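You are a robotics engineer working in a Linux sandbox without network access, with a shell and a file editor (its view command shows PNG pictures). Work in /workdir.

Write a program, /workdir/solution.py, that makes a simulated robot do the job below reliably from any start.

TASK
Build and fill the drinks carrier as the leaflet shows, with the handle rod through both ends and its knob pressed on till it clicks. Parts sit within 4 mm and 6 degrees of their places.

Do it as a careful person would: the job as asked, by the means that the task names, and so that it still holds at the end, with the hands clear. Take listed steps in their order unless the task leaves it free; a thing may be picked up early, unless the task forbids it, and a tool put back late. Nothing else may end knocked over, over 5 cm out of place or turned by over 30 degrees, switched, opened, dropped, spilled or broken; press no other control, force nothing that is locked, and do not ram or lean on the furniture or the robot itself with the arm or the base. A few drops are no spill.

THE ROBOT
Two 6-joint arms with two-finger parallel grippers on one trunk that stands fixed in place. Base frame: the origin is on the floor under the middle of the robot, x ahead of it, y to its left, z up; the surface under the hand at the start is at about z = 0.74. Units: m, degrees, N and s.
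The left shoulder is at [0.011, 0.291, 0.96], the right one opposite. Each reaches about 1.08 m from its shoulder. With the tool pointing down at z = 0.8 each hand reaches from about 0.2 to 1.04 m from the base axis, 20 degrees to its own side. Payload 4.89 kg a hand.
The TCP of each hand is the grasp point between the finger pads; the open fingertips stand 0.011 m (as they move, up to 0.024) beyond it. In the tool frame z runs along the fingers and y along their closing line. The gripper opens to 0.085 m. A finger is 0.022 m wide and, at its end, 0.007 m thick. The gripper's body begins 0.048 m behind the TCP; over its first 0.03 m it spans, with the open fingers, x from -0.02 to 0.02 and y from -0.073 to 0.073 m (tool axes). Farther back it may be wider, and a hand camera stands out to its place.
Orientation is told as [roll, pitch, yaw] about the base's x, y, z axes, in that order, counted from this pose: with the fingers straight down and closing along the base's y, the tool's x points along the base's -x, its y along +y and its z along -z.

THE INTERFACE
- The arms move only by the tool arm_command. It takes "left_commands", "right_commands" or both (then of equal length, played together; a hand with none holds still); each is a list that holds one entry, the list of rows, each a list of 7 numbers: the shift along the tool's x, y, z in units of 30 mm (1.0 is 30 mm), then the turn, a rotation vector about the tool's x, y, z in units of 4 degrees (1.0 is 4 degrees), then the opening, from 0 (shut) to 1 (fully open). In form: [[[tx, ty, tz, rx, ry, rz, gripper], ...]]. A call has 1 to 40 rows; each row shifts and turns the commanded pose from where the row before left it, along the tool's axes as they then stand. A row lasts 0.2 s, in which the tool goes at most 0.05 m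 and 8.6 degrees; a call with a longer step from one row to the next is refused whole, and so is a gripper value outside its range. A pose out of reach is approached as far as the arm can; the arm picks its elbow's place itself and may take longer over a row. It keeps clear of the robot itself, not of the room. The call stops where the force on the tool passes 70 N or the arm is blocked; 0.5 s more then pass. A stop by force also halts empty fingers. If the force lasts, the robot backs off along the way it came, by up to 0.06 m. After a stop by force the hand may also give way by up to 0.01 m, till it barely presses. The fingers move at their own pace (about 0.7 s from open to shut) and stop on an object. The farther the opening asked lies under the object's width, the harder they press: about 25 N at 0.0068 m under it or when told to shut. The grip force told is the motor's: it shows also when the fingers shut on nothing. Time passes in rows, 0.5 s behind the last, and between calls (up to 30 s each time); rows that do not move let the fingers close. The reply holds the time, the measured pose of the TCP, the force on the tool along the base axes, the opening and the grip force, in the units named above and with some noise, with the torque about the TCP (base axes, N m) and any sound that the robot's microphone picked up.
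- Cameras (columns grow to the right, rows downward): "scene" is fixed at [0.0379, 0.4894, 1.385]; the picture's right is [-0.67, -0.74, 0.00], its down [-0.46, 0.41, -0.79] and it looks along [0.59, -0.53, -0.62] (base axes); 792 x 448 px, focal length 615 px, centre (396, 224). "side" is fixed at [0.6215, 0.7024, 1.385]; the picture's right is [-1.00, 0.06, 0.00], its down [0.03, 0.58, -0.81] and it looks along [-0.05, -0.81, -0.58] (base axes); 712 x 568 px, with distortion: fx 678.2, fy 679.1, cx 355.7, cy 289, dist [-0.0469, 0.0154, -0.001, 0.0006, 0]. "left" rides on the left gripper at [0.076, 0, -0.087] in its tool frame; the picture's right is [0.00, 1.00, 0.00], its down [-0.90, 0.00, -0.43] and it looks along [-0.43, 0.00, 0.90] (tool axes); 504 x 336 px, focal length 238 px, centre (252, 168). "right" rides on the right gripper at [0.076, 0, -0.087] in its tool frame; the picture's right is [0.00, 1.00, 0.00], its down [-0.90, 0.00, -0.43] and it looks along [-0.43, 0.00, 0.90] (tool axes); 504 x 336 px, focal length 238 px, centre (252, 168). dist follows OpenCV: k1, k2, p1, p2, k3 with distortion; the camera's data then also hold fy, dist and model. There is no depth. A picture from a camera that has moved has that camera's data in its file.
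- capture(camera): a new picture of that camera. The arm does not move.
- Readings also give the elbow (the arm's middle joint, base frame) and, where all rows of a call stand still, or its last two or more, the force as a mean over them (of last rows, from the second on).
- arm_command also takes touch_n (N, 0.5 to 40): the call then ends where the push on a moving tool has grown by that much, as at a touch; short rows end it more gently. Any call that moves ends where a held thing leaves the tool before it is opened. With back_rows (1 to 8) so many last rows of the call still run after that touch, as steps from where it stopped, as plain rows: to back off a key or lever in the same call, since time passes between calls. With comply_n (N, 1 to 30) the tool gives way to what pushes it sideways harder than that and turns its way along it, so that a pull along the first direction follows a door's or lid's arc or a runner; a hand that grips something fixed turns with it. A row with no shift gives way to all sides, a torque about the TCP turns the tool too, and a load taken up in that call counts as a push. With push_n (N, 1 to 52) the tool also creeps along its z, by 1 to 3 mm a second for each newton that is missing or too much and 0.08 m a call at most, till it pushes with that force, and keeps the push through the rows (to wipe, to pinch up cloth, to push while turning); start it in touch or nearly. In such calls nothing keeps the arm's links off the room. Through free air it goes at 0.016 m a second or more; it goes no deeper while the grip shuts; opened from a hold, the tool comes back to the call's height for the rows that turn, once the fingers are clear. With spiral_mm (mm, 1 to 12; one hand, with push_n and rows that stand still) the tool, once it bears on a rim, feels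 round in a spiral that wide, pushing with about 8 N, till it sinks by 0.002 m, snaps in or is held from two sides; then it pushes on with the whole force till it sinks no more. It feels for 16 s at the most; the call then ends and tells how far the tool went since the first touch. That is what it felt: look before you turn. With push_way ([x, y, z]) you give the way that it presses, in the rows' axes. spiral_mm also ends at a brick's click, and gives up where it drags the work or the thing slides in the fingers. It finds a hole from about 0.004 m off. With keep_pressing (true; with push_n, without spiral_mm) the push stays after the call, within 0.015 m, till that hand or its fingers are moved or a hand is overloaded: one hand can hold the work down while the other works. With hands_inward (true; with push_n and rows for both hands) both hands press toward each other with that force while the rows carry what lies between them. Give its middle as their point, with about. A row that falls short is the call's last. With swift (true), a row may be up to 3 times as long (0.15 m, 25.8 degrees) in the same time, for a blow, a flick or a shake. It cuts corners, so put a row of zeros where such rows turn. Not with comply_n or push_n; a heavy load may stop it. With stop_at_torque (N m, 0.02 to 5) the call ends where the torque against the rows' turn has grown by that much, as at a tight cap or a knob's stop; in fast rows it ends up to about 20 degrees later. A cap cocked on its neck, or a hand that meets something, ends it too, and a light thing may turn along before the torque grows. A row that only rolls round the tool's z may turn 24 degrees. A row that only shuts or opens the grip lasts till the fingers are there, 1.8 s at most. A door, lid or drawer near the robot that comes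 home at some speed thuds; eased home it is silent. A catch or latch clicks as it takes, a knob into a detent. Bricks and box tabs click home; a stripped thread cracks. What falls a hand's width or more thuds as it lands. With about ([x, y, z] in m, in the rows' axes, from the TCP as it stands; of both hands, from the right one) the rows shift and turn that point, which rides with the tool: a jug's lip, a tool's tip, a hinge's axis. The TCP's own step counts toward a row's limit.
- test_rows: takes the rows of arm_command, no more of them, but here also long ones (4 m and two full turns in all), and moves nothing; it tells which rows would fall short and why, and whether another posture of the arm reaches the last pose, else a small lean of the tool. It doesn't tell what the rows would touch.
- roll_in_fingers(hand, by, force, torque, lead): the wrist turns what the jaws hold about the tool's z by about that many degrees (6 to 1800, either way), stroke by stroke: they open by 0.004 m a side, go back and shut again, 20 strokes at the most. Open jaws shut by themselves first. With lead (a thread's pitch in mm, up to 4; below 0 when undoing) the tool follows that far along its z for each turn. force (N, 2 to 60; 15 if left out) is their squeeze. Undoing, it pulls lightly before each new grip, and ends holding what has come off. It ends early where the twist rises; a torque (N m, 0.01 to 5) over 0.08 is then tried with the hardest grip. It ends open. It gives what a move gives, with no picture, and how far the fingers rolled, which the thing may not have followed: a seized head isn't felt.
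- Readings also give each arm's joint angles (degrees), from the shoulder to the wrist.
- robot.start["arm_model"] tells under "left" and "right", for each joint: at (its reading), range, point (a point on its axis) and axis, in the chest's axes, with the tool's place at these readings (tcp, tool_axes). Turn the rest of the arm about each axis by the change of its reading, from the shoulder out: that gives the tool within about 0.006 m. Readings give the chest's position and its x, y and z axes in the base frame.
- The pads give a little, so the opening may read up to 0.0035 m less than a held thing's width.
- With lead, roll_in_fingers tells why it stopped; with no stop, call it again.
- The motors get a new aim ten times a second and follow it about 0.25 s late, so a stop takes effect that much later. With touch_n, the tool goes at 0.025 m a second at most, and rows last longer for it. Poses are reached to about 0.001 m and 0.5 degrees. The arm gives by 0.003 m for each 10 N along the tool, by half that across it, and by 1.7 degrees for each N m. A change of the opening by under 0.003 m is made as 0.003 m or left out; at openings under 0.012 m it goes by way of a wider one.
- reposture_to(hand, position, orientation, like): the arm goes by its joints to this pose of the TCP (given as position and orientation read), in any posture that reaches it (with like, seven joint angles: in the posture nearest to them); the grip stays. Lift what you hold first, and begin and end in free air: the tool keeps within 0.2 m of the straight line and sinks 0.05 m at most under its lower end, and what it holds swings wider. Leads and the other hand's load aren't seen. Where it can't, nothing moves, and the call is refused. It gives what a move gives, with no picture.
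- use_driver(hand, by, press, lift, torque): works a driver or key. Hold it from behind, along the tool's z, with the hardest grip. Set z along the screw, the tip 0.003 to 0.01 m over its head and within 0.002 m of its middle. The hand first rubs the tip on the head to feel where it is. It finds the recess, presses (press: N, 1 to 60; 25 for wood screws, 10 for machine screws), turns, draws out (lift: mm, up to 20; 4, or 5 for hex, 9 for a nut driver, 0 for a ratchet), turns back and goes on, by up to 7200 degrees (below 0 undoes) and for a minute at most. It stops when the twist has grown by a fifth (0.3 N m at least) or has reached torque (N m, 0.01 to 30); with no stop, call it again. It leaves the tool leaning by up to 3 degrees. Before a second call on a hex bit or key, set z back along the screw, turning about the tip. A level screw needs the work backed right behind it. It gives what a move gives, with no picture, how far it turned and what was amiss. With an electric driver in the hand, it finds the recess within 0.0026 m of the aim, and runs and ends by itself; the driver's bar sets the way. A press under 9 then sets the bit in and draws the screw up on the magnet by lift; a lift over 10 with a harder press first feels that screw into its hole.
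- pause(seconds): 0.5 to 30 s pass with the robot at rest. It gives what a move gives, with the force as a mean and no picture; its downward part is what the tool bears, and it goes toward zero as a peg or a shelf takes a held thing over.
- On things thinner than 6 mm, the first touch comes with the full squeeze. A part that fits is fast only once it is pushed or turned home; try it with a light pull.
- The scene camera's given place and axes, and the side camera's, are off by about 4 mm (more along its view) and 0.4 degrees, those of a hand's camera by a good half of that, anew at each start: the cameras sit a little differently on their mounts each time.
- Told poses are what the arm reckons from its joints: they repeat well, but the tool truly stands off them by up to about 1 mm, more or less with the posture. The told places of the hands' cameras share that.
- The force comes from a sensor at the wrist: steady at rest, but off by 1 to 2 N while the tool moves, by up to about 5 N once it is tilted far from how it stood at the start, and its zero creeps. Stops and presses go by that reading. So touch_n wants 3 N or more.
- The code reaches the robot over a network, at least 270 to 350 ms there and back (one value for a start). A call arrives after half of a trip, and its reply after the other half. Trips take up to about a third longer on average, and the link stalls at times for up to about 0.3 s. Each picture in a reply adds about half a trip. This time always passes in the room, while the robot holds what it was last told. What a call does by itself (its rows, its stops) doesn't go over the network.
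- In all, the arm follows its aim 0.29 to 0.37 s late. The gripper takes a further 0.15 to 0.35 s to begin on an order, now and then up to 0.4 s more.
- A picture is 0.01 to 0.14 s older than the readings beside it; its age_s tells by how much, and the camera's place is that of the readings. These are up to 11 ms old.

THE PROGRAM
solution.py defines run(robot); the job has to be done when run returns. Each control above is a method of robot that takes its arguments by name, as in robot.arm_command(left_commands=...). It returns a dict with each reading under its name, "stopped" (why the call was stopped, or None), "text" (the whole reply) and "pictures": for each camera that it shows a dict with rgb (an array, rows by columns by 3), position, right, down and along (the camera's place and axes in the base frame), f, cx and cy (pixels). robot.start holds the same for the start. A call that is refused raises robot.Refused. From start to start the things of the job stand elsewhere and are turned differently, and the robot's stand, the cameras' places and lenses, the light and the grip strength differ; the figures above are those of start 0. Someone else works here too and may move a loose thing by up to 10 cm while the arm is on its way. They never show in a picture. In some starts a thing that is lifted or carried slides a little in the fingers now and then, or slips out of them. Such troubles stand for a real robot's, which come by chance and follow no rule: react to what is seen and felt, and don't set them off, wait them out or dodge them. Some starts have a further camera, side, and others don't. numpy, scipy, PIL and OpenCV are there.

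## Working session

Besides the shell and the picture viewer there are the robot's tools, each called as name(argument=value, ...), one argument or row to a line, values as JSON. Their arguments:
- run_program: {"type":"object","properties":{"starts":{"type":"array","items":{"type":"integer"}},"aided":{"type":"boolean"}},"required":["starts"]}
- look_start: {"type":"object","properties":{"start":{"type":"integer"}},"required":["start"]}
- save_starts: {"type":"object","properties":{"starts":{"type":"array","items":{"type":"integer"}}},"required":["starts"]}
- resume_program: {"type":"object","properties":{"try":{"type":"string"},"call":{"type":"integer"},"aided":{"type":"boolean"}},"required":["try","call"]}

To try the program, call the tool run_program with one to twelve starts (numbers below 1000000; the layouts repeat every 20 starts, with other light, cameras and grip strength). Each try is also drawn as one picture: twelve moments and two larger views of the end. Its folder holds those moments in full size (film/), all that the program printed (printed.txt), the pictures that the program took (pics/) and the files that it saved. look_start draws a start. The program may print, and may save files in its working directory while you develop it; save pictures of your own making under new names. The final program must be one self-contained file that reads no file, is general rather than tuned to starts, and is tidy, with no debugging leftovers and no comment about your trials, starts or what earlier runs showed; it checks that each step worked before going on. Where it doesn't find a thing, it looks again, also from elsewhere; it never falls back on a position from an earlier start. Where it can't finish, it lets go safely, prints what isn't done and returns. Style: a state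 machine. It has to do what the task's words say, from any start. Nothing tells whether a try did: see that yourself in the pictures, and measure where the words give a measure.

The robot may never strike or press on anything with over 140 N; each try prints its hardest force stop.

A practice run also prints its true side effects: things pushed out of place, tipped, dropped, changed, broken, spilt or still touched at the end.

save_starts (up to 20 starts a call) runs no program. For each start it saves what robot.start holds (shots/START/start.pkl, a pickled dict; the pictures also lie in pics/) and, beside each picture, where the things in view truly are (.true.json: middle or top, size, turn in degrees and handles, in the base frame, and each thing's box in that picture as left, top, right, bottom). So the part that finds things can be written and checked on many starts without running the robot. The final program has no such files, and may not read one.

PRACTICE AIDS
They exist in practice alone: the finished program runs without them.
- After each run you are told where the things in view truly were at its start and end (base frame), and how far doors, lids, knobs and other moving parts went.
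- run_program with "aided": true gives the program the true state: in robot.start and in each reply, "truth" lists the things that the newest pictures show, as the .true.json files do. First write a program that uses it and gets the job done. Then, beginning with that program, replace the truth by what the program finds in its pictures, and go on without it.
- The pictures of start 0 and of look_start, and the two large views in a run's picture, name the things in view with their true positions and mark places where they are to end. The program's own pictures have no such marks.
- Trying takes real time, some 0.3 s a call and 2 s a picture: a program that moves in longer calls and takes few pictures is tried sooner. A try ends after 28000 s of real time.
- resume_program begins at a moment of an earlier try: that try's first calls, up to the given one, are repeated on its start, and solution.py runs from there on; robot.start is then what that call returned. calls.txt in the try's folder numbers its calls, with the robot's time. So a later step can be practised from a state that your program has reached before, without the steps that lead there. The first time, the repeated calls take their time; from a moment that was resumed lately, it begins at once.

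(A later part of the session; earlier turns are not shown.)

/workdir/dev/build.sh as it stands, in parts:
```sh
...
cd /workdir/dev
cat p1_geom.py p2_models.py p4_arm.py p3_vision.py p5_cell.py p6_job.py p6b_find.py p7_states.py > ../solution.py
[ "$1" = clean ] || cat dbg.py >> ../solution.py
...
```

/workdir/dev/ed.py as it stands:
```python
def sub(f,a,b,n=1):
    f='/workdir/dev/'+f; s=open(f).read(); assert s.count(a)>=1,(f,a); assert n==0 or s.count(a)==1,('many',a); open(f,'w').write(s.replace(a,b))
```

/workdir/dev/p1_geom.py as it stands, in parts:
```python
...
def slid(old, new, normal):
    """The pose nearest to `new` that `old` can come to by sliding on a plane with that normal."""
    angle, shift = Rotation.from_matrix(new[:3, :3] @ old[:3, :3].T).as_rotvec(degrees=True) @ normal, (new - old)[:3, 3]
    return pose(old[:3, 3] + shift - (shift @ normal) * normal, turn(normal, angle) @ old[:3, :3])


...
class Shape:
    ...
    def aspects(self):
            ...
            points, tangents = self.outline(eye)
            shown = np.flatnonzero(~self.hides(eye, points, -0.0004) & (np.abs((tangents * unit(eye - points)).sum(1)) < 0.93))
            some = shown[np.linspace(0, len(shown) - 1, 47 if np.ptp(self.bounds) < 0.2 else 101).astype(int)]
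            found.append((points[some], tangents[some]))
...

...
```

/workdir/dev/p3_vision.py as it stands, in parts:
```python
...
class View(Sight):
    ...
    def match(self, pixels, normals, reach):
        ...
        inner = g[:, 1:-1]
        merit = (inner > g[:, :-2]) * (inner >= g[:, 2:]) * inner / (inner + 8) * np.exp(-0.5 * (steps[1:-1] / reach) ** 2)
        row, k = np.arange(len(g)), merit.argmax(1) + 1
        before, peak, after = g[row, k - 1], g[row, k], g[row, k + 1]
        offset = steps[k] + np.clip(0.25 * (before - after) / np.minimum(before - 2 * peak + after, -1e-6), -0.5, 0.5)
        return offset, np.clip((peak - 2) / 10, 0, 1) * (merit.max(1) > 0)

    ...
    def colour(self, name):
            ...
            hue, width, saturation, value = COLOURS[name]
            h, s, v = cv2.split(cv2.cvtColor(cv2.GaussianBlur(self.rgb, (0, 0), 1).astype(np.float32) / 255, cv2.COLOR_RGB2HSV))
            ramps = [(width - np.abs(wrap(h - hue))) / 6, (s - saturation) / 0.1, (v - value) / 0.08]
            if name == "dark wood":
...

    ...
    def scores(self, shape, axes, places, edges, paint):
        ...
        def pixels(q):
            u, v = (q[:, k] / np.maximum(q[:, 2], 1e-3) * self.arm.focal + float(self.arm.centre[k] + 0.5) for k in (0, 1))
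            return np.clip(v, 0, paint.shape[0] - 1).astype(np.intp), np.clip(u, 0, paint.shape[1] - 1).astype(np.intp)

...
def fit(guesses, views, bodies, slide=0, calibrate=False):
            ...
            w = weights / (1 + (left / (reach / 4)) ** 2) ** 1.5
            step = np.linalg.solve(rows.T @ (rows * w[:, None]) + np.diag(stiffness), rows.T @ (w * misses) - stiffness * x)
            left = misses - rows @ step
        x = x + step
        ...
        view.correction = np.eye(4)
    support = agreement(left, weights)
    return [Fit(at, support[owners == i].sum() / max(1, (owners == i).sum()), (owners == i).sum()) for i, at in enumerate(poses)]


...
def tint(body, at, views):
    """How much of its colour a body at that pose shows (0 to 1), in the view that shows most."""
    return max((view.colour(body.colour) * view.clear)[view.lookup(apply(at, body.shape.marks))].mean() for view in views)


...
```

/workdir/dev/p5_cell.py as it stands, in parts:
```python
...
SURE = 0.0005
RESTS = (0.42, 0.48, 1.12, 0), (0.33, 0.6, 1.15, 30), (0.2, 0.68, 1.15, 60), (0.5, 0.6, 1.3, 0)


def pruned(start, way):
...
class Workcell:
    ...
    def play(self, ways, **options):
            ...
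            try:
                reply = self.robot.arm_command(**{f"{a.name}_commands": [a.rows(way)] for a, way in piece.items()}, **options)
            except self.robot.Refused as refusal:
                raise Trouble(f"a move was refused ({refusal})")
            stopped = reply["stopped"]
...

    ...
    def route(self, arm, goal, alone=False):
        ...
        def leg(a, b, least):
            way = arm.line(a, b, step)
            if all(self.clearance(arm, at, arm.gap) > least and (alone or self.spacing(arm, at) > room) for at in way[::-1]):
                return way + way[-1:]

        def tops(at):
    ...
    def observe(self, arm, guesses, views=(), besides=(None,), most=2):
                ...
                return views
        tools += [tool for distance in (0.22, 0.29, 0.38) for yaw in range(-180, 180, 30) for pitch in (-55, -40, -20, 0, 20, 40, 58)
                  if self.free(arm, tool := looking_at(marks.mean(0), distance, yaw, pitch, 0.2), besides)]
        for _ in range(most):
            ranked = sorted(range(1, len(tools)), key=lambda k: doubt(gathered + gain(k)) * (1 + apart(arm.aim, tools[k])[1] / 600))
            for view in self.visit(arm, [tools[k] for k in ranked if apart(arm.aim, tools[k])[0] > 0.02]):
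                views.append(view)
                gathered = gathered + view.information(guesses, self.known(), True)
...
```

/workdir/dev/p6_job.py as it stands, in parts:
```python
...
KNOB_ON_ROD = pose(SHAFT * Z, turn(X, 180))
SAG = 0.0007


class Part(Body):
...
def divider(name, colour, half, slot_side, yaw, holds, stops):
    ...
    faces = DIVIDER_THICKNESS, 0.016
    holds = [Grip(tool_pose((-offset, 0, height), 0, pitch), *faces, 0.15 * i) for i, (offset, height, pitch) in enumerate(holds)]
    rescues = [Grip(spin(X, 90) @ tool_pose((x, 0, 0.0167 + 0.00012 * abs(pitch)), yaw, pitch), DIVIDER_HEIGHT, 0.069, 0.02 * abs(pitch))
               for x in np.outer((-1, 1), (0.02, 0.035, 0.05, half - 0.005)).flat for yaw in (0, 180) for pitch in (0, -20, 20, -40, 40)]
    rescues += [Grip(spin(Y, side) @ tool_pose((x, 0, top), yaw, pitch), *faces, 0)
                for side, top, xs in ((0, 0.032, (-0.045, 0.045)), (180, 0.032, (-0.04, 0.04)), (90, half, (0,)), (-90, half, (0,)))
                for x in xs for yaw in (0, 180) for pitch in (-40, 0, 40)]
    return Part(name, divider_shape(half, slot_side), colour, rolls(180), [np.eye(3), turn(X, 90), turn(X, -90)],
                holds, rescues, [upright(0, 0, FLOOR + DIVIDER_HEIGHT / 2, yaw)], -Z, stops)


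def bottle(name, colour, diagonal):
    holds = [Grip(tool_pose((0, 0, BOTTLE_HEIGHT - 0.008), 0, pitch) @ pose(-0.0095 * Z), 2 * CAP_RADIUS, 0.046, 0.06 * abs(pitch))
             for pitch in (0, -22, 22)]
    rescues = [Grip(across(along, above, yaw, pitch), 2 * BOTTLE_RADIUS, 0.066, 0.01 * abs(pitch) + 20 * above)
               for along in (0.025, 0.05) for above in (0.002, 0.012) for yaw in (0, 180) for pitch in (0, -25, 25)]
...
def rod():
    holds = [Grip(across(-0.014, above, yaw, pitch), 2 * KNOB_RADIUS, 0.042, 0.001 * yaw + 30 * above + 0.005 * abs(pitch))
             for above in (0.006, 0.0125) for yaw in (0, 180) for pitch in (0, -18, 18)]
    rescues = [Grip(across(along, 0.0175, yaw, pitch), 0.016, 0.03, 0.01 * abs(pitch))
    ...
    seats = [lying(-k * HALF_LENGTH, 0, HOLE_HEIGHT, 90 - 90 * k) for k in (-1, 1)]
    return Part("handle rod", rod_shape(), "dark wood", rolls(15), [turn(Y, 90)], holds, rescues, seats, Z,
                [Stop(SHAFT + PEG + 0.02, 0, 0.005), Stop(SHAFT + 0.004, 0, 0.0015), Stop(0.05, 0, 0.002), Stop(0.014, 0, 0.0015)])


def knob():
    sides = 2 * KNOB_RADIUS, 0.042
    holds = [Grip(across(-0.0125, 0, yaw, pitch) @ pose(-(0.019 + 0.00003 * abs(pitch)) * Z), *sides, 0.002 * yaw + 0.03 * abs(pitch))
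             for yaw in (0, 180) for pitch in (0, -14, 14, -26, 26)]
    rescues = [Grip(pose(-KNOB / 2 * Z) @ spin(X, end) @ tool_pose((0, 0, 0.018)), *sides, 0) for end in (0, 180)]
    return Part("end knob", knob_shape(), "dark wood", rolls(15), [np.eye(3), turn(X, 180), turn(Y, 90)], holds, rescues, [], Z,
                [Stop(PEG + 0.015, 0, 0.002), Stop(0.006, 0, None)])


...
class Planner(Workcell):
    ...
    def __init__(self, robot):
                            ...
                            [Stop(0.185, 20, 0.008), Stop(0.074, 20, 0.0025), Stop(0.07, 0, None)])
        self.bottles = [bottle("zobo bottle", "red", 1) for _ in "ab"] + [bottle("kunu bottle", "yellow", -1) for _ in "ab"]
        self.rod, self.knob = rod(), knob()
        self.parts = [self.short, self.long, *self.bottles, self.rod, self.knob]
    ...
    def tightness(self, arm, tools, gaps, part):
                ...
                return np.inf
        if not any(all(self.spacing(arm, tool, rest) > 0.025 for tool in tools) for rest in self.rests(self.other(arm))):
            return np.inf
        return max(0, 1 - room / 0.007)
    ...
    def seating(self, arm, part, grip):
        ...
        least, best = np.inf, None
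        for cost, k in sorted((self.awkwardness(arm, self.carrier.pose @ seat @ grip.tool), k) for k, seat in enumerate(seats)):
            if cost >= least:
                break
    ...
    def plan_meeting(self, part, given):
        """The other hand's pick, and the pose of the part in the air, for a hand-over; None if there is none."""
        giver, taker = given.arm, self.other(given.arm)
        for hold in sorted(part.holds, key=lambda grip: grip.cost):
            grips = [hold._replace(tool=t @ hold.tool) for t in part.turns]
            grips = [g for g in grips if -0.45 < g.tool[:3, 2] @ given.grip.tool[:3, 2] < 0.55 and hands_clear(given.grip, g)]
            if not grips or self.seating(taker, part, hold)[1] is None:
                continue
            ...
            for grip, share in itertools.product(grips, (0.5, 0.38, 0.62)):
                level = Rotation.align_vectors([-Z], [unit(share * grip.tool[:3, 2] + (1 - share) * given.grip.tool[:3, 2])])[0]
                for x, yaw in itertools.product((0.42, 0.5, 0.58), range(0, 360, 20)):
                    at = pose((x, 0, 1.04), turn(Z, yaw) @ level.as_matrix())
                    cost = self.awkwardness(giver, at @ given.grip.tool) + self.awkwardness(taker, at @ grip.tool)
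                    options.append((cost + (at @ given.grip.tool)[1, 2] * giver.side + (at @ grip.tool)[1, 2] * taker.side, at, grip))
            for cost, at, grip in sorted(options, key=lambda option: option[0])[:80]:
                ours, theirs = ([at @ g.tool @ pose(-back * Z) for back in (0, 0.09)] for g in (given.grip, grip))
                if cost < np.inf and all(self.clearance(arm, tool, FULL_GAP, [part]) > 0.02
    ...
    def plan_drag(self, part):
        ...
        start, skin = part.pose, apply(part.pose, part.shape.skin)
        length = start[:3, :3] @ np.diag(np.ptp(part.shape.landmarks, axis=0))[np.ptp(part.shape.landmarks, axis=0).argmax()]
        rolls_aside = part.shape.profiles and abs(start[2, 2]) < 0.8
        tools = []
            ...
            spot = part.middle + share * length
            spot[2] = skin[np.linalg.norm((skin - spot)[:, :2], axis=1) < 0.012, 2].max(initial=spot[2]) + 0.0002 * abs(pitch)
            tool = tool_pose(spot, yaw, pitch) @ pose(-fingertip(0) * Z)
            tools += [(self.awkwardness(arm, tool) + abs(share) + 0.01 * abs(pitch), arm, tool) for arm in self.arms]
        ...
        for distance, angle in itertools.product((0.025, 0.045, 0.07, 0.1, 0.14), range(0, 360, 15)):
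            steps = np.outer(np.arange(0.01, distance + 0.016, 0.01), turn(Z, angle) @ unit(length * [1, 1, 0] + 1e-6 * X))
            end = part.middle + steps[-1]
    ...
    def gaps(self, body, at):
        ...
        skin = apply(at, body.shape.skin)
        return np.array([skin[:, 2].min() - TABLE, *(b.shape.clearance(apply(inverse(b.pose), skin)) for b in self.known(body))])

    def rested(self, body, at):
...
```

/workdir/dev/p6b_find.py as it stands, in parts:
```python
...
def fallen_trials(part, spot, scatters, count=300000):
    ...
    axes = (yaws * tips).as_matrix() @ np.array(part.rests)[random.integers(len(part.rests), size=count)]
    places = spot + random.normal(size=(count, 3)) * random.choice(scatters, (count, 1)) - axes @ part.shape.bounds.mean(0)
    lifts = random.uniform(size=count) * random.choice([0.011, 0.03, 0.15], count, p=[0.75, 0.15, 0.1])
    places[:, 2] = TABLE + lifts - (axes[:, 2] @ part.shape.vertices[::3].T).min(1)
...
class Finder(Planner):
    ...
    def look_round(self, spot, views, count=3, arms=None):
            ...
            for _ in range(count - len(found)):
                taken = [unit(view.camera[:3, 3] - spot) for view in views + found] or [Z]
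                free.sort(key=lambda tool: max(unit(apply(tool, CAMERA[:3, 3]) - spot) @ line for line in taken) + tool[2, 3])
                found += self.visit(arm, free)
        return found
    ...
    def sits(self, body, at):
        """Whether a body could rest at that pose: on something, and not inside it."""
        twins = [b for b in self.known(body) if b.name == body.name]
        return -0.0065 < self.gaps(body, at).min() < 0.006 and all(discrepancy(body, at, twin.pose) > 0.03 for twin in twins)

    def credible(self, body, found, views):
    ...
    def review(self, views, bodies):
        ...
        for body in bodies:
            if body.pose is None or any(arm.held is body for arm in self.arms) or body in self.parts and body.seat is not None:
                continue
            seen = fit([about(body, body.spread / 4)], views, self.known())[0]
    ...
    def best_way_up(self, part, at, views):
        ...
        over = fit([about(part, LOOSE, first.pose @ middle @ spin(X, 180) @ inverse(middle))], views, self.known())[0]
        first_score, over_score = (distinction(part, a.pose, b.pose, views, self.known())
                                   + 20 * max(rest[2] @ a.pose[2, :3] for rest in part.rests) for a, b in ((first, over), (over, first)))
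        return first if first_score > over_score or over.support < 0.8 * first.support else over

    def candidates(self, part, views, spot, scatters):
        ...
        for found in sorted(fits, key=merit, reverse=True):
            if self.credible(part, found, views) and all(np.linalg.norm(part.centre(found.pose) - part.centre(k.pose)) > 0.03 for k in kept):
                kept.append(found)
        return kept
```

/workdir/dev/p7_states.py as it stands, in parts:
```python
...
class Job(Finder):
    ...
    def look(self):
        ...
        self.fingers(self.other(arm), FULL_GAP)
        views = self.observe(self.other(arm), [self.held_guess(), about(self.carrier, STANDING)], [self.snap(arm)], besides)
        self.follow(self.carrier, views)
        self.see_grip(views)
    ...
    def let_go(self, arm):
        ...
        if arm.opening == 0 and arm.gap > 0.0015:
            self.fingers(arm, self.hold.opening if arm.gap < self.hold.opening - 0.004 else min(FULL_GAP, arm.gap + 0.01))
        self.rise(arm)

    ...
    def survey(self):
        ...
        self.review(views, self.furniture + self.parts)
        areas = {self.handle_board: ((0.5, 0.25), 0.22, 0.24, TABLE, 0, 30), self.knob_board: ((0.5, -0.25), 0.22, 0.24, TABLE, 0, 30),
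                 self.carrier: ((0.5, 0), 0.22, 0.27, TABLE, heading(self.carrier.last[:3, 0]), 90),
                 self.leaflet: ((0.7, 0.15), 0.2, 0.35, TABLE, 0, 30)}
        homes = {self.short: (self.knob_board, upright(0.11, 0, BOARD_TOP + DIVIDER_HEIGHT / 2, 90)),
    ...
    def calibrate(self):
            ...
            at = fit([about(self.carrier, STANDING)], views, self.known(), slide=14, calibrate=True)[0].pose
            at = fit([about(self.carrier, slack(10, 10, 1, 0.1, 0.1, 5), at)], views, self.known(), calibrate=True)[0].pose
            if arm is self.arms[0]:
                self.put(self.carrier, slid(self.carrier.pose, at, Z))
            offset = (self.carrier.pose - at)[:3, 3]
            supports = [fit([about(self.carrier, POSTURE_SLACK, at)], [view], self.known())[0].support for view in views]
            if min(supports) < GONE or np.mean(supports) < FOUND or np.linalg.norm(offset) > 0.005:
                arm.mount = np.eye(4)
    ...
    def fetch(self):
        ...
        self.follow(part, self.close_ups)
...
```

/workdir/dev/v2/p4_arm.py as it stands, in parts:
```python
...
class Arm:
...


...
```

```bash
cd /workdir/dev; mkdir -p ../tmp/pre_tidy; cp p*.py ../tmp/pre_tidy/; cat > ../tmp/tidy.py <<'E'
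import sys; sys.path.insert(0,'/workdir/dev')
from ed import sub
sub('p1_geom.py','''    angle, shift = Rotation.from_matrix(new[:3, :3] @ old[:3, :3].T).as_rotvec(degrees=True) @ normal, (new - old)[:3, 3]
''','''    angle = Rotation.from_matrix(new[:3, :3] @ old[:3, :3].T).as_rotvec(degrees=True) @ normal
    shift = (new - old)[:3, 3]
''')
sub('p1_geom.py','''            shown = np.flatnonzero(~self.hides(eye, points, -0.0004) & (np.abs((tangents * unit(eye - points)).sum(1)) < 0.93))
''','''            end_on = np.abs((tangents * unit(eye - points)).sum(1)) >= 0.93
            shown = np.flatnonzero(~self.hides(eye, points, -0.0004) & ~end_on)
''')
sub('p4_arm.py','''        ahead, lateral = np.array([np.cos(bearing), np.sin(bearing), 0]), np.array([-np.sin(bearing), np.cos(bearing), 0])
''','''        ahead = np.array([np.cos(bearing), np.sin(bearing), 0])
        lateral = np.array([-np.sin(bearing), np.cos(bearing), 0])
''')
sub('p4_arm.py','''        return [[*map(float, d[:3] / ROW_SHIFT), *map(float, d[3:] / ROW_TURN), float(np.clip(self.opening / FULL_GAP, 0, 1))]
                for d in steps]
''','''        gripper = float(np.clip(self.opening / FULL_GAP, 0, 1))
        return [[*map(float, d[:3] / ROW_SHIFT), *map(float, d[3:] / ROW_TURN), gripper] for d in steps]
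''')
sub('p3_vision.py','''        merit = (inner > g[:, :-2]) * (inner >= g[:, 2:]) * inner / (inner + 8) * np.exp(-0.5 * (steps[1:-1] / reach) ** 2)
        row, k = np.arange(len(g)), merit.argmax(1) + 1
''','''        peaks = (inner > g[:, :-2]) * (inner >= g[:, 2:])
        worth = peaks * inner / (inner + 8) * np.exp(-0.5 * (steps[1:-1] / reach) ** 2)
        row, k = np.arange(len(g)), worth.argmax(1) + 1
''')
sub('p3_vision.py','(merit.max(1) > 0)','(worth.max(1) > 0)')
sub('p3_vision.py','''            h, s, v = cv2.split(cv2.cvtColor(cv2.GaussianBlur(self.rgb, (0, 0), 1).astype(np.float32) / 255, cv2.COLOR_RGB2HSV))
''','''            smooth = cv2.GaussianBlur(self.rgb, (0, 0), 1).astype(np.float32) / 255
            h, s, v = cv2.split(cv2.cvtColor(smooth, cv2.COLOR_RGB2HSV))
''')
sub('p3_vision.py','''            u, v = (q[:, k] / np.maximum(q[:, 2], 1e-3) * self.arm.focal + float(self.arm.centre[k] + 0.5) for k in (0, 1))
''','''            depth = np.maximum(q[:, 2], 1e-3)
            u, v = (q[:, k] / depth * self.arm.focal + float(self.arm.centre[k] + 0.5) for k in (0, 1))
''')
sub('p3_vision.py','''            step = np.linalg.solve(rows.T @ (rows * w[:, None]) + np.diag(stiffness), rows.T @ (w * misses) - stiffness * x)
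''','''            normal = rows.T @ (rows * w[:, None]) + np.diag(stiffness)
            step = np.linalg.solve(normal, rows.T @ (w * misses) - stiffness * x)
''')
sub('p3_vision.py','''    support = agreement(left, weights)
    return [Fit(at, support[owners == i].sum() / max(1, (owners == i).sum()), (owners == i).sum()) for i, at in enumerate(poses)]
''','''    supports = [agreement(left, weights)[owners == i] for i in range(len(poses))]
    return [Fit(at, support.sum() / max(1, len(support)), len(support)) for at, support in zip(poses, supports)]
''')
sub('p3_vision.py','''    return max((view.colour(body.colour) * view.clear)[view.lookup(apply(at, body.shape.marks))].mean() for view in views)
''','''    marks = apply(at, body.shape.marks)
    return max((view.colour(body.colour) * view.clear)[view.lookup(marks)].mean() for view in views)
''')
sub('p5_cell.py','''            try:
                reply = self.robot.arm_command(**{f"{a.name}_commands": [a.rows(way)] for a, way in piece.items()}, **options)
''','''            commands = {f"{arm.name}_commands": [arm.rows(way)] for arm, way in piece.items()}
            try:
                reply = self.robot.arm_command(**commands, **options)
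''')
sub('p5_cell.py','''            if all(self.clearance(arm, at, arm.gap) > least and (alone or self.spacing(arm, at) > room) for at in way[::-1]):
''','''            if all(self.clearance(arm, at, arm.gap) > least and (alone or self.spacing(arm, at) > room)
                   for at in way[::-1]):
''')
sub('p5_cell.py','''        tools += [tool for distance in (0.22, 0.29, 0.38) for yaw in range(-180, 180, 30) for pitch in (-55, -40, -20, 0, 20, 40, 58)
                  if self.free(arm, tool := looking_at(marks.mean(0), distance, yaw, pitch, 0.2), besides)]
''','''        tools += [tool for distance, yaw, pitch in VIEWPOINTS
                  if self.free(arm, tool := looking_at(marks.mean(0), distance, yaw, pitch, 0.2), besides)]
''')
sub('p5_cell.py','''(0.5, 0.6, 1.3, 0)
''','''(0.5, 0.6, 1.3, 0)
VIEWPOINTS = list(itertools.product((0.22, 0.29, 0.38), range(-180, 180, 30), (-55, -40, -20, 0, 20, 40, 58)))
''')
sub('p5_cell.py','''            ranked = sorted(range(1, len(tools)), key=lambda k: doubt(gathered + gain(k)) * (1 + apart(arm.aim, tools[k])[1] / 600))
''','''            ranked = sorted(range(1, len(tools)),
                            key=lambda k: doubt(gathered + gain(k)) * (1 + apart(arm.aim, tools[k])[1] / 600))
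''')
sub('p6_job.py','''    holds = [Grip(tool_pose((-offset, 0, height), 0, pitch), *faces, 0.15 * i) for i, (offset, height, pitch) in enumerate(holds)]
    rescues = [Grip(spin(X, 90) @ tool_pose((x, 0, 0.0167 + 0.00012 * abs(pitch)), yaw, pitch), DIVIDER_HEIGHT, 0.069, 0.02 * abs(pitch))
               for x in np.outer((-1, 1), (0.02, 0.035, 0.05, half - 0.005)).flat for yaw in (0, 180) for pitch in (0, -20, 20, -40, 40)]
    rescues += [Grip(spin(Y, side) @ tool_pose((x, 0, top), yaw, pitch), *faces, 0)
                for side, top, xs in ((0, 0.032, (-0.045, 0.045)), (180, 0.032, (-0.04, 0.04)), (90, half, (0,)), (-90, half, (0,)))
                for x in xs for yaw in (0, 180) for pitch in (-40, 0, 40)]
''','''    holds = [Grip(tool_pose((-offset, 0, height), 0, pitch), *faces, 0.15 * i)
             for i, (offset, height, pitch) in enumerate(holds)]
    rescues = [Grip(spin(X, 90) @ tool_pose((x, 0, 0.0167 + 0.00012 * abs(pitch)), yaw, pitch),
                    DIVIDER_HEIGHT, 0.069, 0.02 * abs(pitch))
               for x in np.outer((-1, 1), (0.02, 0.035, 0.05, half - 0.005)).flat
               for yaw in (0, 180) for pitch in (0, -20, 20, -40, 40)]
    edges = (0, 0.032, (-0.045, 0.045)), (180, 0.032, (-0.04, 0.04)), (90, half, (0,)), (-90, half, (0,))
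    rescues += [Grip(spin(Y, side) @ tool_pose((x, 0, top), yaw, pitch), *faces, 0)
                for side, top, xs in edges for x in xs for yaw in (0, 180) for pitch in (-40, 0, 40)]
''')
sub('p6_job.py','''    holds = [Grip(tool_pose((0, 0, BOTTLE_HEIGHT - 0.008), 0, pitch) @ pose(-0.0095 * Z), 2 * CAP_RADIUS, 0.046, 0.06 * abs(pitch))
             for pitch in (0, -22, 22)]
''','''    holds = [Grip(tool_pose((0, 0, BOTTLE_HEIGHT - 0.008), 0, pitch) @ pose(-0.0095 * Z),
                  2 * CAP_RADIUS, 0.046, 0.06 * abs(pitch)) for pitch in (0, -22, 22)]
''')
sub('p6_job.py','''    holds = [Grip(across(-0.014, above, yaw, pitch), 2 * KNOB_RADIUS, 0.042, 0.001 * yaw + 30 * above + 0.005 * abs(pitch))
''','''    holds = [Grip(across(-0.014, above, yaw, pitch), *ENDS, 0.001 * yaw + 30 * above + 0.005 * abs(pitch))
''')
sub('p6_job.py','''SAG = 0.0007
''','''SAG = 0.0007
ENDS = 2 * KNOB_RADIUS, 0.042
''')
sub('p6_job.py','''    return Part("handle rod", rod_shape(), "dark wood", rolls(15), [turn(Y, 90)], holds, rescues, seats, Z,
                [Stop(SHAFT + PEG + 0.02, 0, 0.005), Stop(SHAFT + 0.004, 0, 0.0015), Stop(0.05, 0, 0.002), Stop(0.014, 0, 0.0015)])
''','''    stops = [Stop(SHAFT + PEG + 0.02, 0, 0.005), Stop(SHAFT + 0.004, 0, 0.0015),
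             Stop(0.05, 0, 0.002), Stop(0.014, 0, 0.0015)]
    return Part("handle rod", rod_shape(), "dark wood", rolls(15), [turn(Y, 90)], holds, rescues, seats, Z, stops)
''')
sub('p6_job.py','''    sides = 2 * KNOB_RADIUS, 0.042
    holds = [Grip(across(-0.0125, 0, yaw, pitch) @ pose(-(0.019 + 0.00003 * abs(pitch)) * Z), *sides, 0.002 * yaw + 0.03 * abs(pitch))
             for yaw in (0, 180) for pitch in (0, -14, 14, -26, 26)]
    rescues = [Grip(pose(-KNOB / 2 * Z) @ spin(X, end) @ tool_pose((0, 0, 0.018)), *sides, 0) for end in (0, 180)]
    return Part("end knob", knob_shape(), "dark wood", rolls(15), [np.eye(3), turn(X, 180), turn(Y, 90)], holds, rescues, [], Z,
                [Stop(PEG + 0.015, 0, 0.002), Stop(0.006, 0, None)])
''','''    holds = [Grip(across(-0.0125, 0, yaw, pitch) @ pose(-(0.019 + 0.00003 * abs(pitch)) * Z),
                  *ENDS, 0.002 * yaw + 0.03 * abs(pitch)) for yaw in (0, 180) for pitch in (0, -14, 14, -26, 26)]
    rescues = [Grip(pose(-KNOB / 2 * Z) @ spin(X, end) @ tool_pose((0, 0, 0.018)), *ENDS, 0) for end in (0, 180)]
    return Part("end knob", knob_shape(), "dark wood", rolls(15), [np.eye(3), turn(X, 180), turn(Y, 90)],
                holds, rescues, [], Z, [Stop(PEG + 0.015, 0, 0.002), Stop(0.006, 0, None)])
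''')
sub('p6_job.py','''        self.bottles = [bottle("zobo bottle", "red", 1) for _ in "ab"] + [bottle("kunu bottle", "yellow", -1) for _ in "ab"]
''','''        drinks = ("zobo bottle", "red", 1), ("kunu bottle", "yellow", -1)
        self.bottles = [bottle(*drink) for drink in drinks for _ in range(2)]
''')
sub('p6_job.py','''        if not any(all(self.spacing(arm, tool, rest) > 0.025 for tool in tools) for rest in self.rests(self.other(arm))):
''','''        rests = self.rests(self.other(arm))
        if not any(all(self.spacing(arm, tool, rest) > 0.025 for tool in tools) for rest in rests):
''')
sub('p6_job.py','''        for cost, k in sorted((self.awkwardness(arm, self.carrier.pose @ seat @ grip.tool), k) for k, seat in enumerate(seats)):
''','''        costs = [self.awkwardness(arm, self.carrier.pose @ seat @ grip.tool) for seat in seats]
        for cost, k in sorted((cost, k) for k, cost in enumerate(costs)):
''')
sub('p6_job.py','''            grips = [g for g in grips if -0.45 < g.tool[:3, 2] @ given.grip.tool[:3, 2] < 0.55 and hands_clear(given.grip, g)]
''','''            grips = [g for g in grips if -0.45 < g.tool[:3, 2] @ first.tool[:3, 2] < 0.55 and hands_clear(first, g)]
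''')
sub('p6_job.py','''        giver, taker = given.arm, self.other(given.arm)
''','''        (giver, first), taker = given, self.other(given.arm)
''')
sub('p6_job.py','''                level = Rotation.align_vectors([-Z], [unit(share * grip.tool[:3, 2] + (1 - share) * given.grip.tool[:3, 2])])[0]
''','''                between = unit(share * grip.tool[:3, 2] + (1 - share) * first.tool[:3, 2])
                level = Rotation.align_vectors([-Z], [between])[0]
''')
sub('p6_job.py','''                    cost = self.awkwardness(giver, at @ given.grip.tool) + self.awkwardness(taker, at @ grip.tool)
                    options.append((cost + (at @ given.grip.tool)[1, 2] * giver.side + (at @ grip.tool)[1, 2] * taker.side, at, grip))
''','''                    hands = (giver, at @ first.tool), (taker, at @ grip.tool)
                    cost = sum(self.awkwardness(arm, tool) + tool[1, 2] * arm.side for arm, tool in hands)
                    options.append((cost, at, grip))
''')
sub('p6_job.py','for g in (given.grip, grip))','for g in (first, grip))')
sub('p6_job.py','''        length = start[:3, :3] @ np.diag(np.ptp(part.shape.landmarks, axis=0))[np.ptp(part.shape.landmarks, axis=0).argmax()]
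''','''        extents = np.ptp(part.shape.landmarks, axis=0)
        length = start[:3, extents.argmax()] * extents.max()
        ahead = unit(length * [1, 1, 0] + 1e-6 * X)
''')
sub('p6_job.py','''            spot[2] = skin[np.linalg.norm((skin - spot)[:, :2], axis=1) < 0.012, 2].max(initial=spot[2]) + 0.0002 * abs(pitch)
''','''            under = skin[np.linalg.norm((skin - spot)[:, :2], axis=1) < 0.012]
            spot[2] = under[:, 2].max(initial=spot[2]) + 0.0002 * abs(pitch)
''')
sub('p6_job.py','turn(Z, angle) @ unit(length * [1, 1, 0] + 1e-6 * X))','turn(Z, angle) @ ahead)')
sub('p6_job.py','''        return np.array([skin[:, 2].min() - TABLE, *(b.shape.clearance(apply(inverse(b.pose), skin)) for b in self.known(body))])
''','''        others = [b.shape.clearance(apply(inverse(b.pose), skin)) for b in self.known(body)]
        return np.array([skin[:, 2].min() - TABLE, *others])
''')
sub('p6b_find.py','''    places = spot + random.normal(size=(count, 3)) * random.choice(scatters, (count, 1)) - axes @ part.shape.bounds.mean(0)
''','''    middles = spot + random.normal(size=(count, 3)) * random.choice(scatters, (count, 1))
    places = middles - axes @ part.shape.bounds.mean(0)
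''')
sub('p6b_find.py','''                taken = [unit(view.camera[:3, 3] - spot) for view in views + found] or [Z]
                free.sort(key=lambda tool: max(unit(apply(tool, CAMERA[:3, 3]) - spot) @ line for line in taken) + tool[2, 3])
''','''                taken = np.array([unit(view.camera[:3, 3] - spot) for view in views + found] or [Z])
                free.sort(key=lambda tool: (taken @ unit(apply(tool, CAMERA[:3, 3]) - spot)).max() + tool[2, 3])
''')
sub('p6b_find.py','''        twins = [b for b in self.known(body) if b.name == body.name]
        return -0.0065 < self.gaps(body, at).min() < 0.006 and all(discrepancy(body, at, twin.pose) > 0.03 for twin in twins)
''','''        taken = any(b.name == body.name and discrepancy(body, at, b.pose) <= 0.03 for b in self.known(body))
        return not taken and -0.0065 < self.gaps(body, at).min() < 0.006
''')
sub('p6b_find.py','''            if body.pose is None or any(arm.held is body for arm in self.arms) or body in self.parts and body.seat is not None:
''','''            built_in = body in self.parts and body.seat is not None
            if body.pose is None or built_in or any(arm.held is body for arm in self.arms):
''')
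sub('p6b_find.py','''        first_score, over_score = (distinction(part, a.pose, b.pose, views, self.known())
                                   + 20 * max(rest[2] @ a.pose[2, :3] for rest in part.rests) for a, b in ((first, over), (over, first)))
        return first if first_score > over_score or over.support < 0.8 * first.support else over
''','''
        def score(one, rival):
            restful = max(rest[2] @ one.pose[2, :3] for rest in part.rests)
            return distinction(part, one.pose, rival.pose, views, self.known()) + 20 * restful

        return first if score(first, over) > score(over, first) or over.support < 0.8 * first.support else over
''')
sub('p6b_find.py','''            if self.credible(part, found, views) and all(np.linalg.norm(part.centre(found.pose) - part.centre(k.pose)) > 0.03 for k in kept):
''','''            new = all(np.linalg.norm(part.centre(found.pose) - part.centre(k.pose)) > 0.03 for k in kept)
            if new and self.credible(part, found, views):
''')
sub('p7_states.py','''        views = self.observe(self.other(arm), [self.held_guess(), about(self.carrier, STANDING)], [self.snap(arm)], besides)
''','''        guesses = [self.held_guess(), about(self.carrier, STANDING)]
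        views = self.observe(self.other(arm), guesses, [self.snap(arm)], besides)
''')
sub('p7_states.py','''            self.fingers(arm, self.hold.opening if arm.gap < self.hold.opening - 0.004 else min(FULL_GAP, arm.gap + 0.01))
''','''            enough = arm.gap < self.hold.opening - 0.004
            self.fingers(arm, self.hold.opening if enough else min(FULL_GAP, arm.gap + 0.01))
''')
sub('p7_states.py','''        areas = {self.handle_board: ((0.5, 0.25), 0.22, 0.24, TABLE, 0, 30), self.knob_board: ((0.5, -0.25), 0.22, 0.24, TABLE, 0, 30),
''','''        areas = {self.handle_board: ((0.5, 0.25), 0.22, 0.24, TABLE, 0, 30),
                 self.knob_board: ((0.5, -0.25), 0.22, 0.24, TABLE, 0, 30),
''')
sub('p7_states.py','''            at = fit([about(self.carrier, slack(10, 10, 1, 0.1, 0.1, 5), at)], views, self.known(), calibrate=True)[0].pose
''','''            guess = about(self.carrier, slack(10, 10, 1, 0.1, 0.1, 5), at)
            at = fit([guess], views, self.known(), calibrate=True)[0].pose
''')
sub('p7_states.py','''            supports = [fit([about(self.carrier, POSTURE_SLACK, at)], [view], self.known())[0].support for view in views]
''','''            supports = [fit([about(self.carrier, POSTURE_SLACK, at)], [v], self.known())[0].support for v in views]
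''')
sub('p7_states.py','''        near = [b for b in self.furniture + self.parts if np.linalg.norm(b.middle - part.middle) < 0.2 and not self.panorama]
        for body in self.review(self.close_ups, [part] + near):
''','''        near = [b for b in self.furniture + self.parts if np.linalg.norm(b.middle - part.middle) < 0.2]
        for body in self.review(self.close_ups, [part] if self.panorama else [part] + near):
''')
sub('p7_states.py','''        tools = [tool for tool in tools if self.awkwardness(arm, tool) < np.inf and self.clearance(arm, tool, self.hold.opening, [part]) > 0]
''','''        tools = [tool for tool in tools
                 if self.awkwardness(arm, tool) < np.inf and self.clearance(arm, tool, self.hold.opening, [part]) > 0]
''')
E
python ../tmp/tidy.py; ./build.sh clean; awk 'length>120 {print NR": "length": "$0}' ../solution.py; wc ../solution.py
cat > ../tmp/unused.py <<'E'
import ast,re,collections
src=open('/workdir/solution.py').read(); t=ast.parse(src)
words=collections.Counter(re.findall(r'[A-Za-z_]\w*',src))
names=set()
for n in ast.walk(t):
    if isinstance(n,(ast.FunctionDef,ast.ClassDef)): names.add(n.name)
    if isinstance(n,ast.Name) and isinstance(n.ctx,ast.Store): names.add(n.id)
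    if isinstance(n,ast.Attribute) and isinstance(n.ctx,ast.Store): names.add(n.attr)
    if isinstance(n,ast.Import): names|={a.asname or a.name for a in n.names}
print([n for n in names if words[n]<2])
for f in ast.walk(t):
    if isinstance(f,ast.FunctionDef):
        st={n.id for n in ast.walk(f) if isinstance(n,ast.Name) and isinstance(n.ctx,ast.Store)}|{a.arg for a in f.args.args}
        ld={n.id for n in ast.walk(f) if isinstance(n,ast.Name) and isinstance(n.ctx,ast.Load)}
        if st-ld-{'_','self'}: print(f.name,st-ld)
at={n.attr for n in ast.walk(t) if isinstance(n,ast.Attribute) and isinstance(n.ctx,ast.Store)}-{n.attr for n in ast.walk(t) if isinstance(n,ast.Attribute) and isinstance(n.ctx,ast.Load)}
print(at)
E
python ../tmp/unused.py
```

```text
  2022  12169 100763 ../solution.py
[]
set()
```

```bash
cd /workdir/dev; export OMP_NUM_THREADS=1 OPENBLAS_NUM_THREADS=1; (python fake.py 4 > ../tmp/f1.txt 2>&1 & python t_rescue.py 0 2 8 12 18 20 > ../tmp/f2.txt 2>&1; wait); cat ../tmp/f1.txt ../tmp/f2.txt; python t_survey.py 3 12 | cut -c1-200
```

```text
The carrier is built and filled.
4  shor:r long:l zobo:l zobo:l kunu:r kunu:r hand:l end :l rows 2134 calls 191 cpu 90
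2 1 kunu bottle [ 0.53 -0.14  0.78] tilt 91  kunu:r>l rows 267 calls 30 cpu 8
8 13 kunu bottle [ 0.5  -0.23  0.78] tilt 91  DRAG ('right', array([0.  , 0.04, 0.  ])) kunu:r>l rows 315 calls 34 cpu 22
12 16 long divider [0.63 0.2  0.74] tilt 90  long:l>r rows 399 calls 33 cpu 10
18 16 end knob [ 0.34 -0.27  0.77] tilt 1  end :r>l rows 302 calls 35 cpu 12
20 7 long divider [0.56 0.3  0.78] tilt 42  DRAG ('left', array([-0.  ,  0.04,  0.  ])) long:l>r rows 350 calls 34 cpu 16
3  ca 1/0.76 le 2/0.88 ha 1/0.79 kn 1/0.74 sh 1/0.61 lo 1/0.77 zo 1/0.80 zo 2/0.68 ku 1/0.82 ku 2/0.83 ha 1/0.64 en 1/0.60 23s []
12  ca 2/0.69 le 3/0.75 ha 2/0.74 kn 3/0.73 sh 2/0.67 lo 2/0.61 zo 2/0.62 zo 2/0.62 ku 2/0.72 ku 2/0.70 ha 2/0.56 en 3/0.51 21s []
```

run_program(
  starts=[202,208,213,214,216,217],
)

```text
start 202: the program ran to its end; ended at 979 s after 430 calls; force stops 0; side effects: none; picture: runs/020_start202/film.png
truly, at the start (base frame, m): drinks carrier middle [0.405, -0.042, 0.824], turned -107.0 degrees; short divider middle [0.481, -0.285, 0.779], turned -86.0 degrees; long divider middle [0.483, 0.223, 0.779], turned -87.0 degrees; zobo bottle middle [0.337, 0.274, 0.81], turned 60.0 degrees; zobo bottle middle [0.4, 0.169, 0.81], turned 49.0 degrees; kunu bottle middle [0.336, -0.256, 0.81], turned -171.0 degrees; kunu bottle middle [0.347, -0.372, 0.81], turned -154.0 degrees; handle rod middle [0.272, 0.212, 0.771], turned 3.0 degrees; end knob middle [0.267, -0.271, 0.771], turned 4.0 degrees; carrier leaflet middle [0.688, 0.182, 0.873], turned -85.0 degrees; handle board middle [0.373, 0.217, 0.754], turned -87.0 degrees; knob board middle [0.371, -0.293, 0.753], turned -86.0 degrees
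truly, at the end (base frame, m): drinks carrier middle [0.406, -0.04, 0.824], turned -108.0 degrees; short divider middle [0.406, -0.041, 0.778], turned -18.0 degrees; long divider middle [0.405, -0.041, 0.778], turned -107.0 degrees; zobo bottle middle [0.428, -0.087, 0.809], turned -45.0 degrees; zobo bottle middle [0.384, 0.007, 0.809], turned -26.0 degrees; kunu bottle middle [0.45, -0.013, 0.809], turned -101.0 degrees; kunu bottle middle [0.362, -0.065, 0.809], turned -52.0 degrees; handle rod middle [0.406, -0.038, 0.889], turned -18.0 degrees; end knob middle [0.378, -0.128, 0.889], turned -17.0 degrees; knob board middle [0.37, -0.294, 0.753], turned -86.0 degrees
The carrier is built and filled.

start 208: the program ran to its end; ended at 971 s after 442 calls; force stops 0; side effects: none; picture: runs/020_start208/film.png
truly, at the start (base frame, m): drinks carrier middle [0.544, 0.008, 0.824], turned 0.0 degrees; short divider middle [0.611, -0.248, 0.779], turned -87.0 degrees; long divider middle [0.588, 0.276, 0.779], turned -81.0 degrees; zobo bottle middle [0.447, 0.344, 0.81], turned 177.0 degrees; zobo bottle middle [0.466, 0.25, 0.81], turned -37.0 degrees; kunu bottle middle [0.487, -0.206, 0.81], turned -141.0 degrees; kunu bottle middle [0.478, -0.315, 0.81], turned 29.0 degrees; handle rod middle [0.38, 0.243, 0.771], turned 9.0 degrees; end knob middle [0.397, -0.229, 0.771], turned 4.0 degrees; carrier leaflet middle [0.798, 0.219, 0.873], turned -85.0 degrees; handle board middle [0.48, 0.258, 0.754], turned -81.0 degrees; knob board middle [0.501, -0.254, 0.753], turned -87.0 degrees
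truly, at the end (base frame, m): drinks carrier middle [0.544, 0.009, 0.824], turned 1.0 degrees; short divider middle [0.544, 0.008, 0.778], turned -89.0 degrees; long divider middle [0.544, 0.009, 0.778], turned 1.0 degrees; zobo bottle middle [0.581, 0.042, 0.809], turned 144.0 degrees; zobo bottle middle [0.507, -0.025, 0.809], turned -68.0 degrees; kunu bottle middle [0.583, -0.024, 0.809], turned -106.0 degrees; kunu bottle middle [0.507, 0.042, 0.809], turned 58.0 degrees; handle rod middle [0.54, 0.009, 0.889], turned 91.0 degrees; end knob middle [0.635, 0.009, 0.889], turned 91.0 degrees; handle board middle [0.48, 0.258, 0.754], turned -81.0 degrees; knob board middle [0.501, -0.254, 0.753], turned -87.0 degrees
grasp: the kunu bottle slipped out of the fingers
The carrier is built and filled.

start 213: the program ran to its end; ended at 1029 s after 446 calls; force stops 0; side effects: none; picture: runs/020_start213/film.png
truly, at the start (base frame, m): drinks carrier middle [0.568, 0.066, 0.824], turned 98.0 degrees; short divider middle [0.67, -0.188, 0.779], turned -88.0 degrees; long divider middle [0.648, 0.302, 0.779], turned -92.0 degrees; zobo bottle middle [0.523, 0.394, 0.81], turned 177.0 degrees; zobo bottle middle [0.502, 0.27, 0.81], turned -158.0 degrees; kunu bottle middle [0.555, -0.161, 0.81], turned -154.0 degrees; kunu bottle middle [0.512, -0.247, 0.81], turned -60.0 degrees; handle rod middle [0.437, 0.309, 0.771], turned -2.0 degrees; end knob middle [0.456, -0.166, 0.771], turned 3.0 degrees; handle board middle [0.538, 0.305, 0.754], turned -92.0 degrees; knob board middle [0.56, -0.192, 0.753], turned -88.0 degrees; carrier leaflet middle [0.891, 0.255, 0.873], turned -95.0 degrees
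truly, at the end (base frame, m): drinks carrier middle [0.655, 0.076, 0.824], turned 97.0 degrees; short divider middle [0.655, 0.075, 0.778], turned -173.0 degrees; long divider middle [0.656, 0.076, 0.778], turned -83.0 degrees; zobo bottle middle [0.616, 0.107, 0.809], turned 95.0 degrees; zobo bottle middle [0.694, 0.041, 0.809], turned 117.0 degrees; kunu bottle middle [0.626, 0.035, 0.809], turned -63.0 degrees; kunu bottle middle [0.684, 0.117, 0.809], turned 36.0 degrees; handle rod middle [0.655, 0.079, 0.889], turned 8.0 degrees; end knob middle [0.667, -0.014, 0.889], turned 8.0 degrees; handle board middle [0.538, 0.305, 0.754], turned -92.0 degrees
calibrate: the pictures do not agree on where the carrier stands
The carrier is built and filled.

start 214: the program ran to its end; ended at 1130 s after 471 calls; force stops 0; side effects: none; picture: runs/020_start214/film.png
truly, at the start (base frame, m): drinks carrier middle [0.485, 0.132, 0.824], turned -95.0 degrees; short divider middle [0.596, -0.17, 0.779], turned -105.0 degrees; long divider middle [0.595, 0.36, 0.779], turned -90.0 degrees; zobo bottle middle [0.478, 0.431, 0.81], turned 113.0 degrees; zobo bottle middle [0.533, 0.353, 0.81], turned 77.0 degrees; kunu bottle middle [0.478, -0.118, 0.81], turned -51.0 degrees; kunu bottle middle [0.494, -0.22, 0.81], turned 78.0 degrees; handle rod middle [0.384, 0.361, 0.771], turned 0.0 degrees; end knob middle [0.399, -0.085, 0.771], turned -15.0 degrees; handle board middle [0.485, 0.36, 0.754], turned -90.0 degrees; knob board middle [0.49, -0.141, 0.753], turned -105.0 degrees; carrier leaflet middle [0.764, 0.297, 0.873], turned -94.0 degrees
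truly, at the end (base frame, m): drinks carrier middle [0.484, 0.129, 0.824], turned -95.0 degrees; short divider middle [0.484, 0.128, 0.778], turned -5.0 degrees; long divider middle [0.484, 0.128, 0.778], turned -95.0 degrees; zobo bottle middle [0.515, 0.088, 0.809], turned -14.0 degrees; zobo bottle middle [0.454, 0.168, 0.809], turned 130.0 degrees; kunu bottle middle [0.522, 0.162, 0.809], turned -79.0 degrees; kunu bottle middle [0.448, 0.094, 0.809], turned 167.0 degrees; handle rod middle [0.485, 0.131, 0.889], turned -5.0 degrees; end knob middle [0.476, 0.037, 0.889], turned -5.0 degrees; handle board middle [0.485, 0.36, 0.754], turned -90.0 degrees
carry: the short divider slipped out of the fingers
The carrier is built and filled.

start 216: the program ran to its end; ended at 1024 s after 460 calls; force stops 0; side effects: none; picture: runs/020_start216/film.png
truly, at the start (base frame, m): drinks carrier middle [0.493, -0.009, 0.824], turned 66.0 degrees; short divider middle [0.554, -0.253, 0.779], turned -83.0 degrees; long divider middle [0.546, 0.274, 0.779], turned -90.0 degrees; zobo bottle middle [0.48, 0.306, 0.81], turned -139.0 degrees; zobo bottle middle [0.446, 0.227, 0.81], turned -90.0 degrees; kunu bottle middle [0.449, -0.217, 0.81], turned -83.0 degrees; kunu bottle middle [0.462, -0.283, 0.81], turned 91.0 degrees; handle rod middle [0.335, 0.277, 0.771], turned 0.0 degrees; end knob middle [0.34, -0.249, 0.771], turned 7.0 degrees; knob board middle [0.445, -0.266, 0.753], turned -83.0 degrees; handle board middle [0.436, 0.275, 0.754], turned -90.0 degrees; carrier leaflet middle [0.785, 0.208, 0.873], turned -103.0 degrees
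truly, at the end (base frame, m): drinks carrier middle [0.493, -0.009, 0.824], turned 66.0 degrees; short divider middle [0.493, -0.008, 0.778], turned -24.0 degrees; long divider middle [0.493, -0.008, 0.778], turned 66.0 degrees; zobo bottle middle [0.511, -0.056, 0.809], turned -98.0 degrees; zobo bottle middle [0.477, 0.041, 0.809], turned -51.0 degrees; kunu bottle middle [0.447, -0.03, 0.809], turned -17.0 degrees; kunu bottle middle [0.539, 0.012, 0.809], turned 161.0 degrees; handle rod middle [0.494, -0.006, 0.889], turned -24.0 degrees; end knob middle [0.457, -0.092, 0.889], turned -24.0 degrees; handle board middle [0.436, 0.275, 0.754], turned -90.0 degrees; knob board middle [0.446, -0.266, 0.753], turned -83.0 degrees
The carrier is built and filled.

start 217: the program ran to its end; ended at 943 s after 418 calls; force stops 0; side effects: none; picture: runs/020_start217/film.png
truly, at the start (base frame, m): drinks carrier middle [0.529, 0.089, 0.824], turned -11.0 degrees; short divider middle [0.57, -0.171, 0.779], turned -98.0 degrees; long divider middle [0.611, 0.344, 0.779], turned -99.0 degrees; zobo bottle middle [0.516, 0.44, 0.81], turned 5.0 degrees; zobo bottle middle [0.505, 0.312, 0.81], turned -99.0 degrees; kunu bottle middle [0.477, -0.11, 0.81], turned -98.0 degrees; kunu bottle middle [0.474, -0.233, 0.81], turned 136.0 degrees; handle rod middle [0.402, 0.377, 0.771], turned -9.0 degrees; end knob middle [0.363, -0.113, 0.771], turned -7.0 degrees; carrier leaflet middle [0.843, 0.344, 0.873], turned -79.0 degrees; knob board middle [0.461, -0.157, 0.753], turned -98.0 degrees; handle board middle [0.502, 0.361, 0.754], turned -99.0 degrees
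truly, at the end (base frame, m): drinks carrier middle [0.529, 0.089, 0.824], turned -11.0 degrees; short divider middle [0.529, 0.089, 0.778], turned -102.0 degrees; long divider middle [0.529, 0.089, 0.778], turned -12.0 degrees; zobo bottle middle [0.488, 0.063, 0.809], turned -37.0 degrees; zobo bottle middle [0.573, 0.115, 0.809], turned -110.0 degrees; kunu bottle middle [0.558, 0.048, 0.809], turned -116.0 degrees; kunu bottle middle [0.501, 0.13, 0.809], turned 153.0 degrees; handle rod middle [0.526, 0.09, 0.889], turned 79.0 degrees; end knob middle [0.618, 0.071, 0.889], turned 79.0 degrees; handle board middle [0.502, 0.361, 0.754], turned -99.0 degrees
The carrier is built and filled.
```

View /workdir/runs/020_start214/film.png

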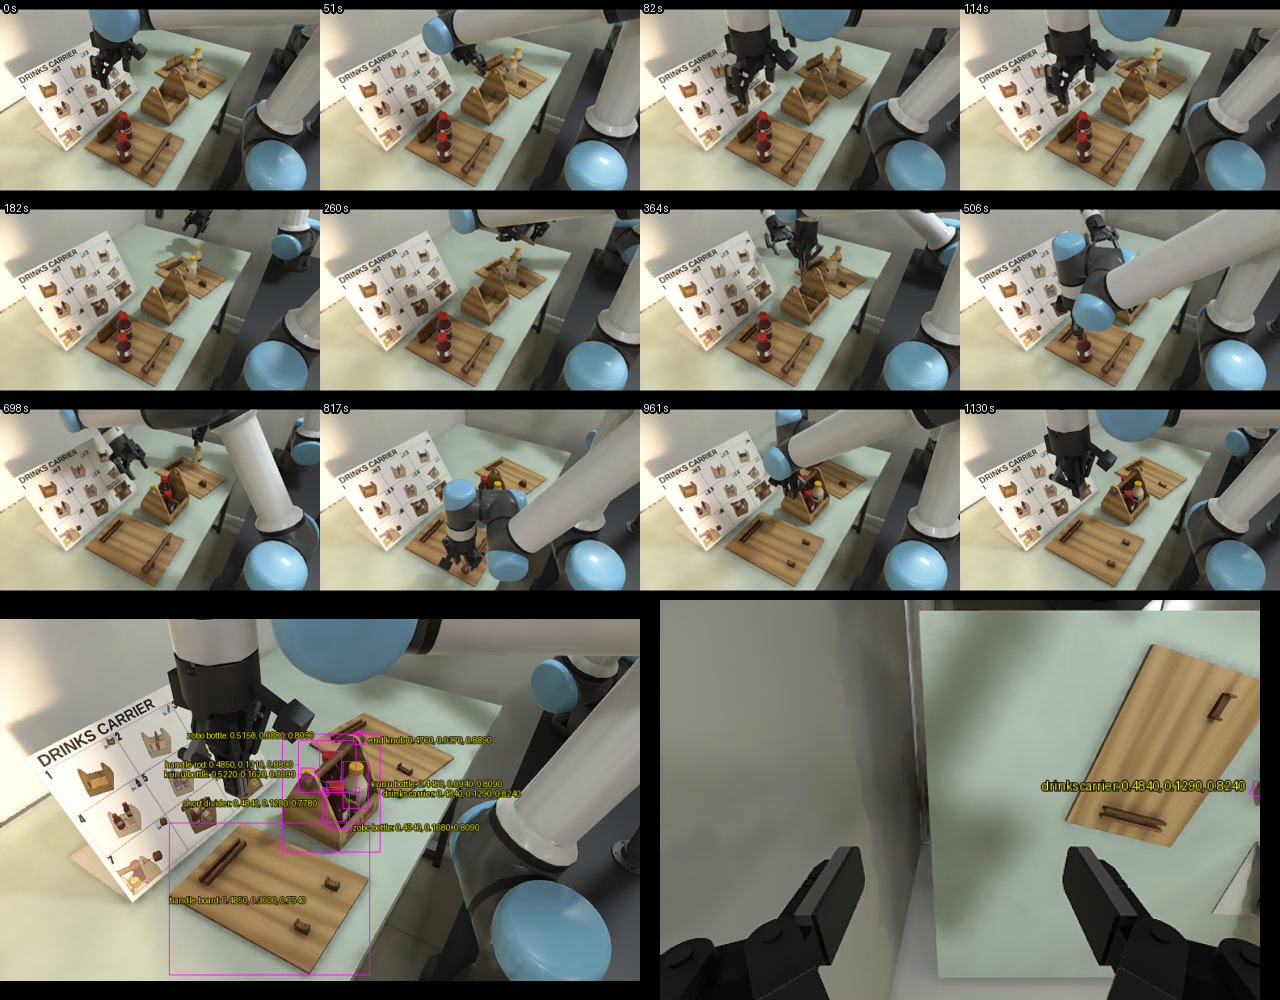

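```bash
cd /workdir/runs; ls 020_start214 020_start214/film; ls 020_start214/pics | wc -l; head -5 020_start214/calls.txt
```

```text
020_start214:
calls.txt
film
film.png
pics
printed.txt
solution.py

020_start214/film:
00_0s.png
01_51s.png
02_82s.png
03_114s.png
04_182s.png
05_260s.png
06_364s.png
07_506s.png
08_698s.png
09_817s.png
10_961s.png
11_1130s.png
254
1 2.3 s arm_command
2 2.8 s capture
3 5.3 s arm_command
4 5.6 s capture
5 8.2 s arm_command
```

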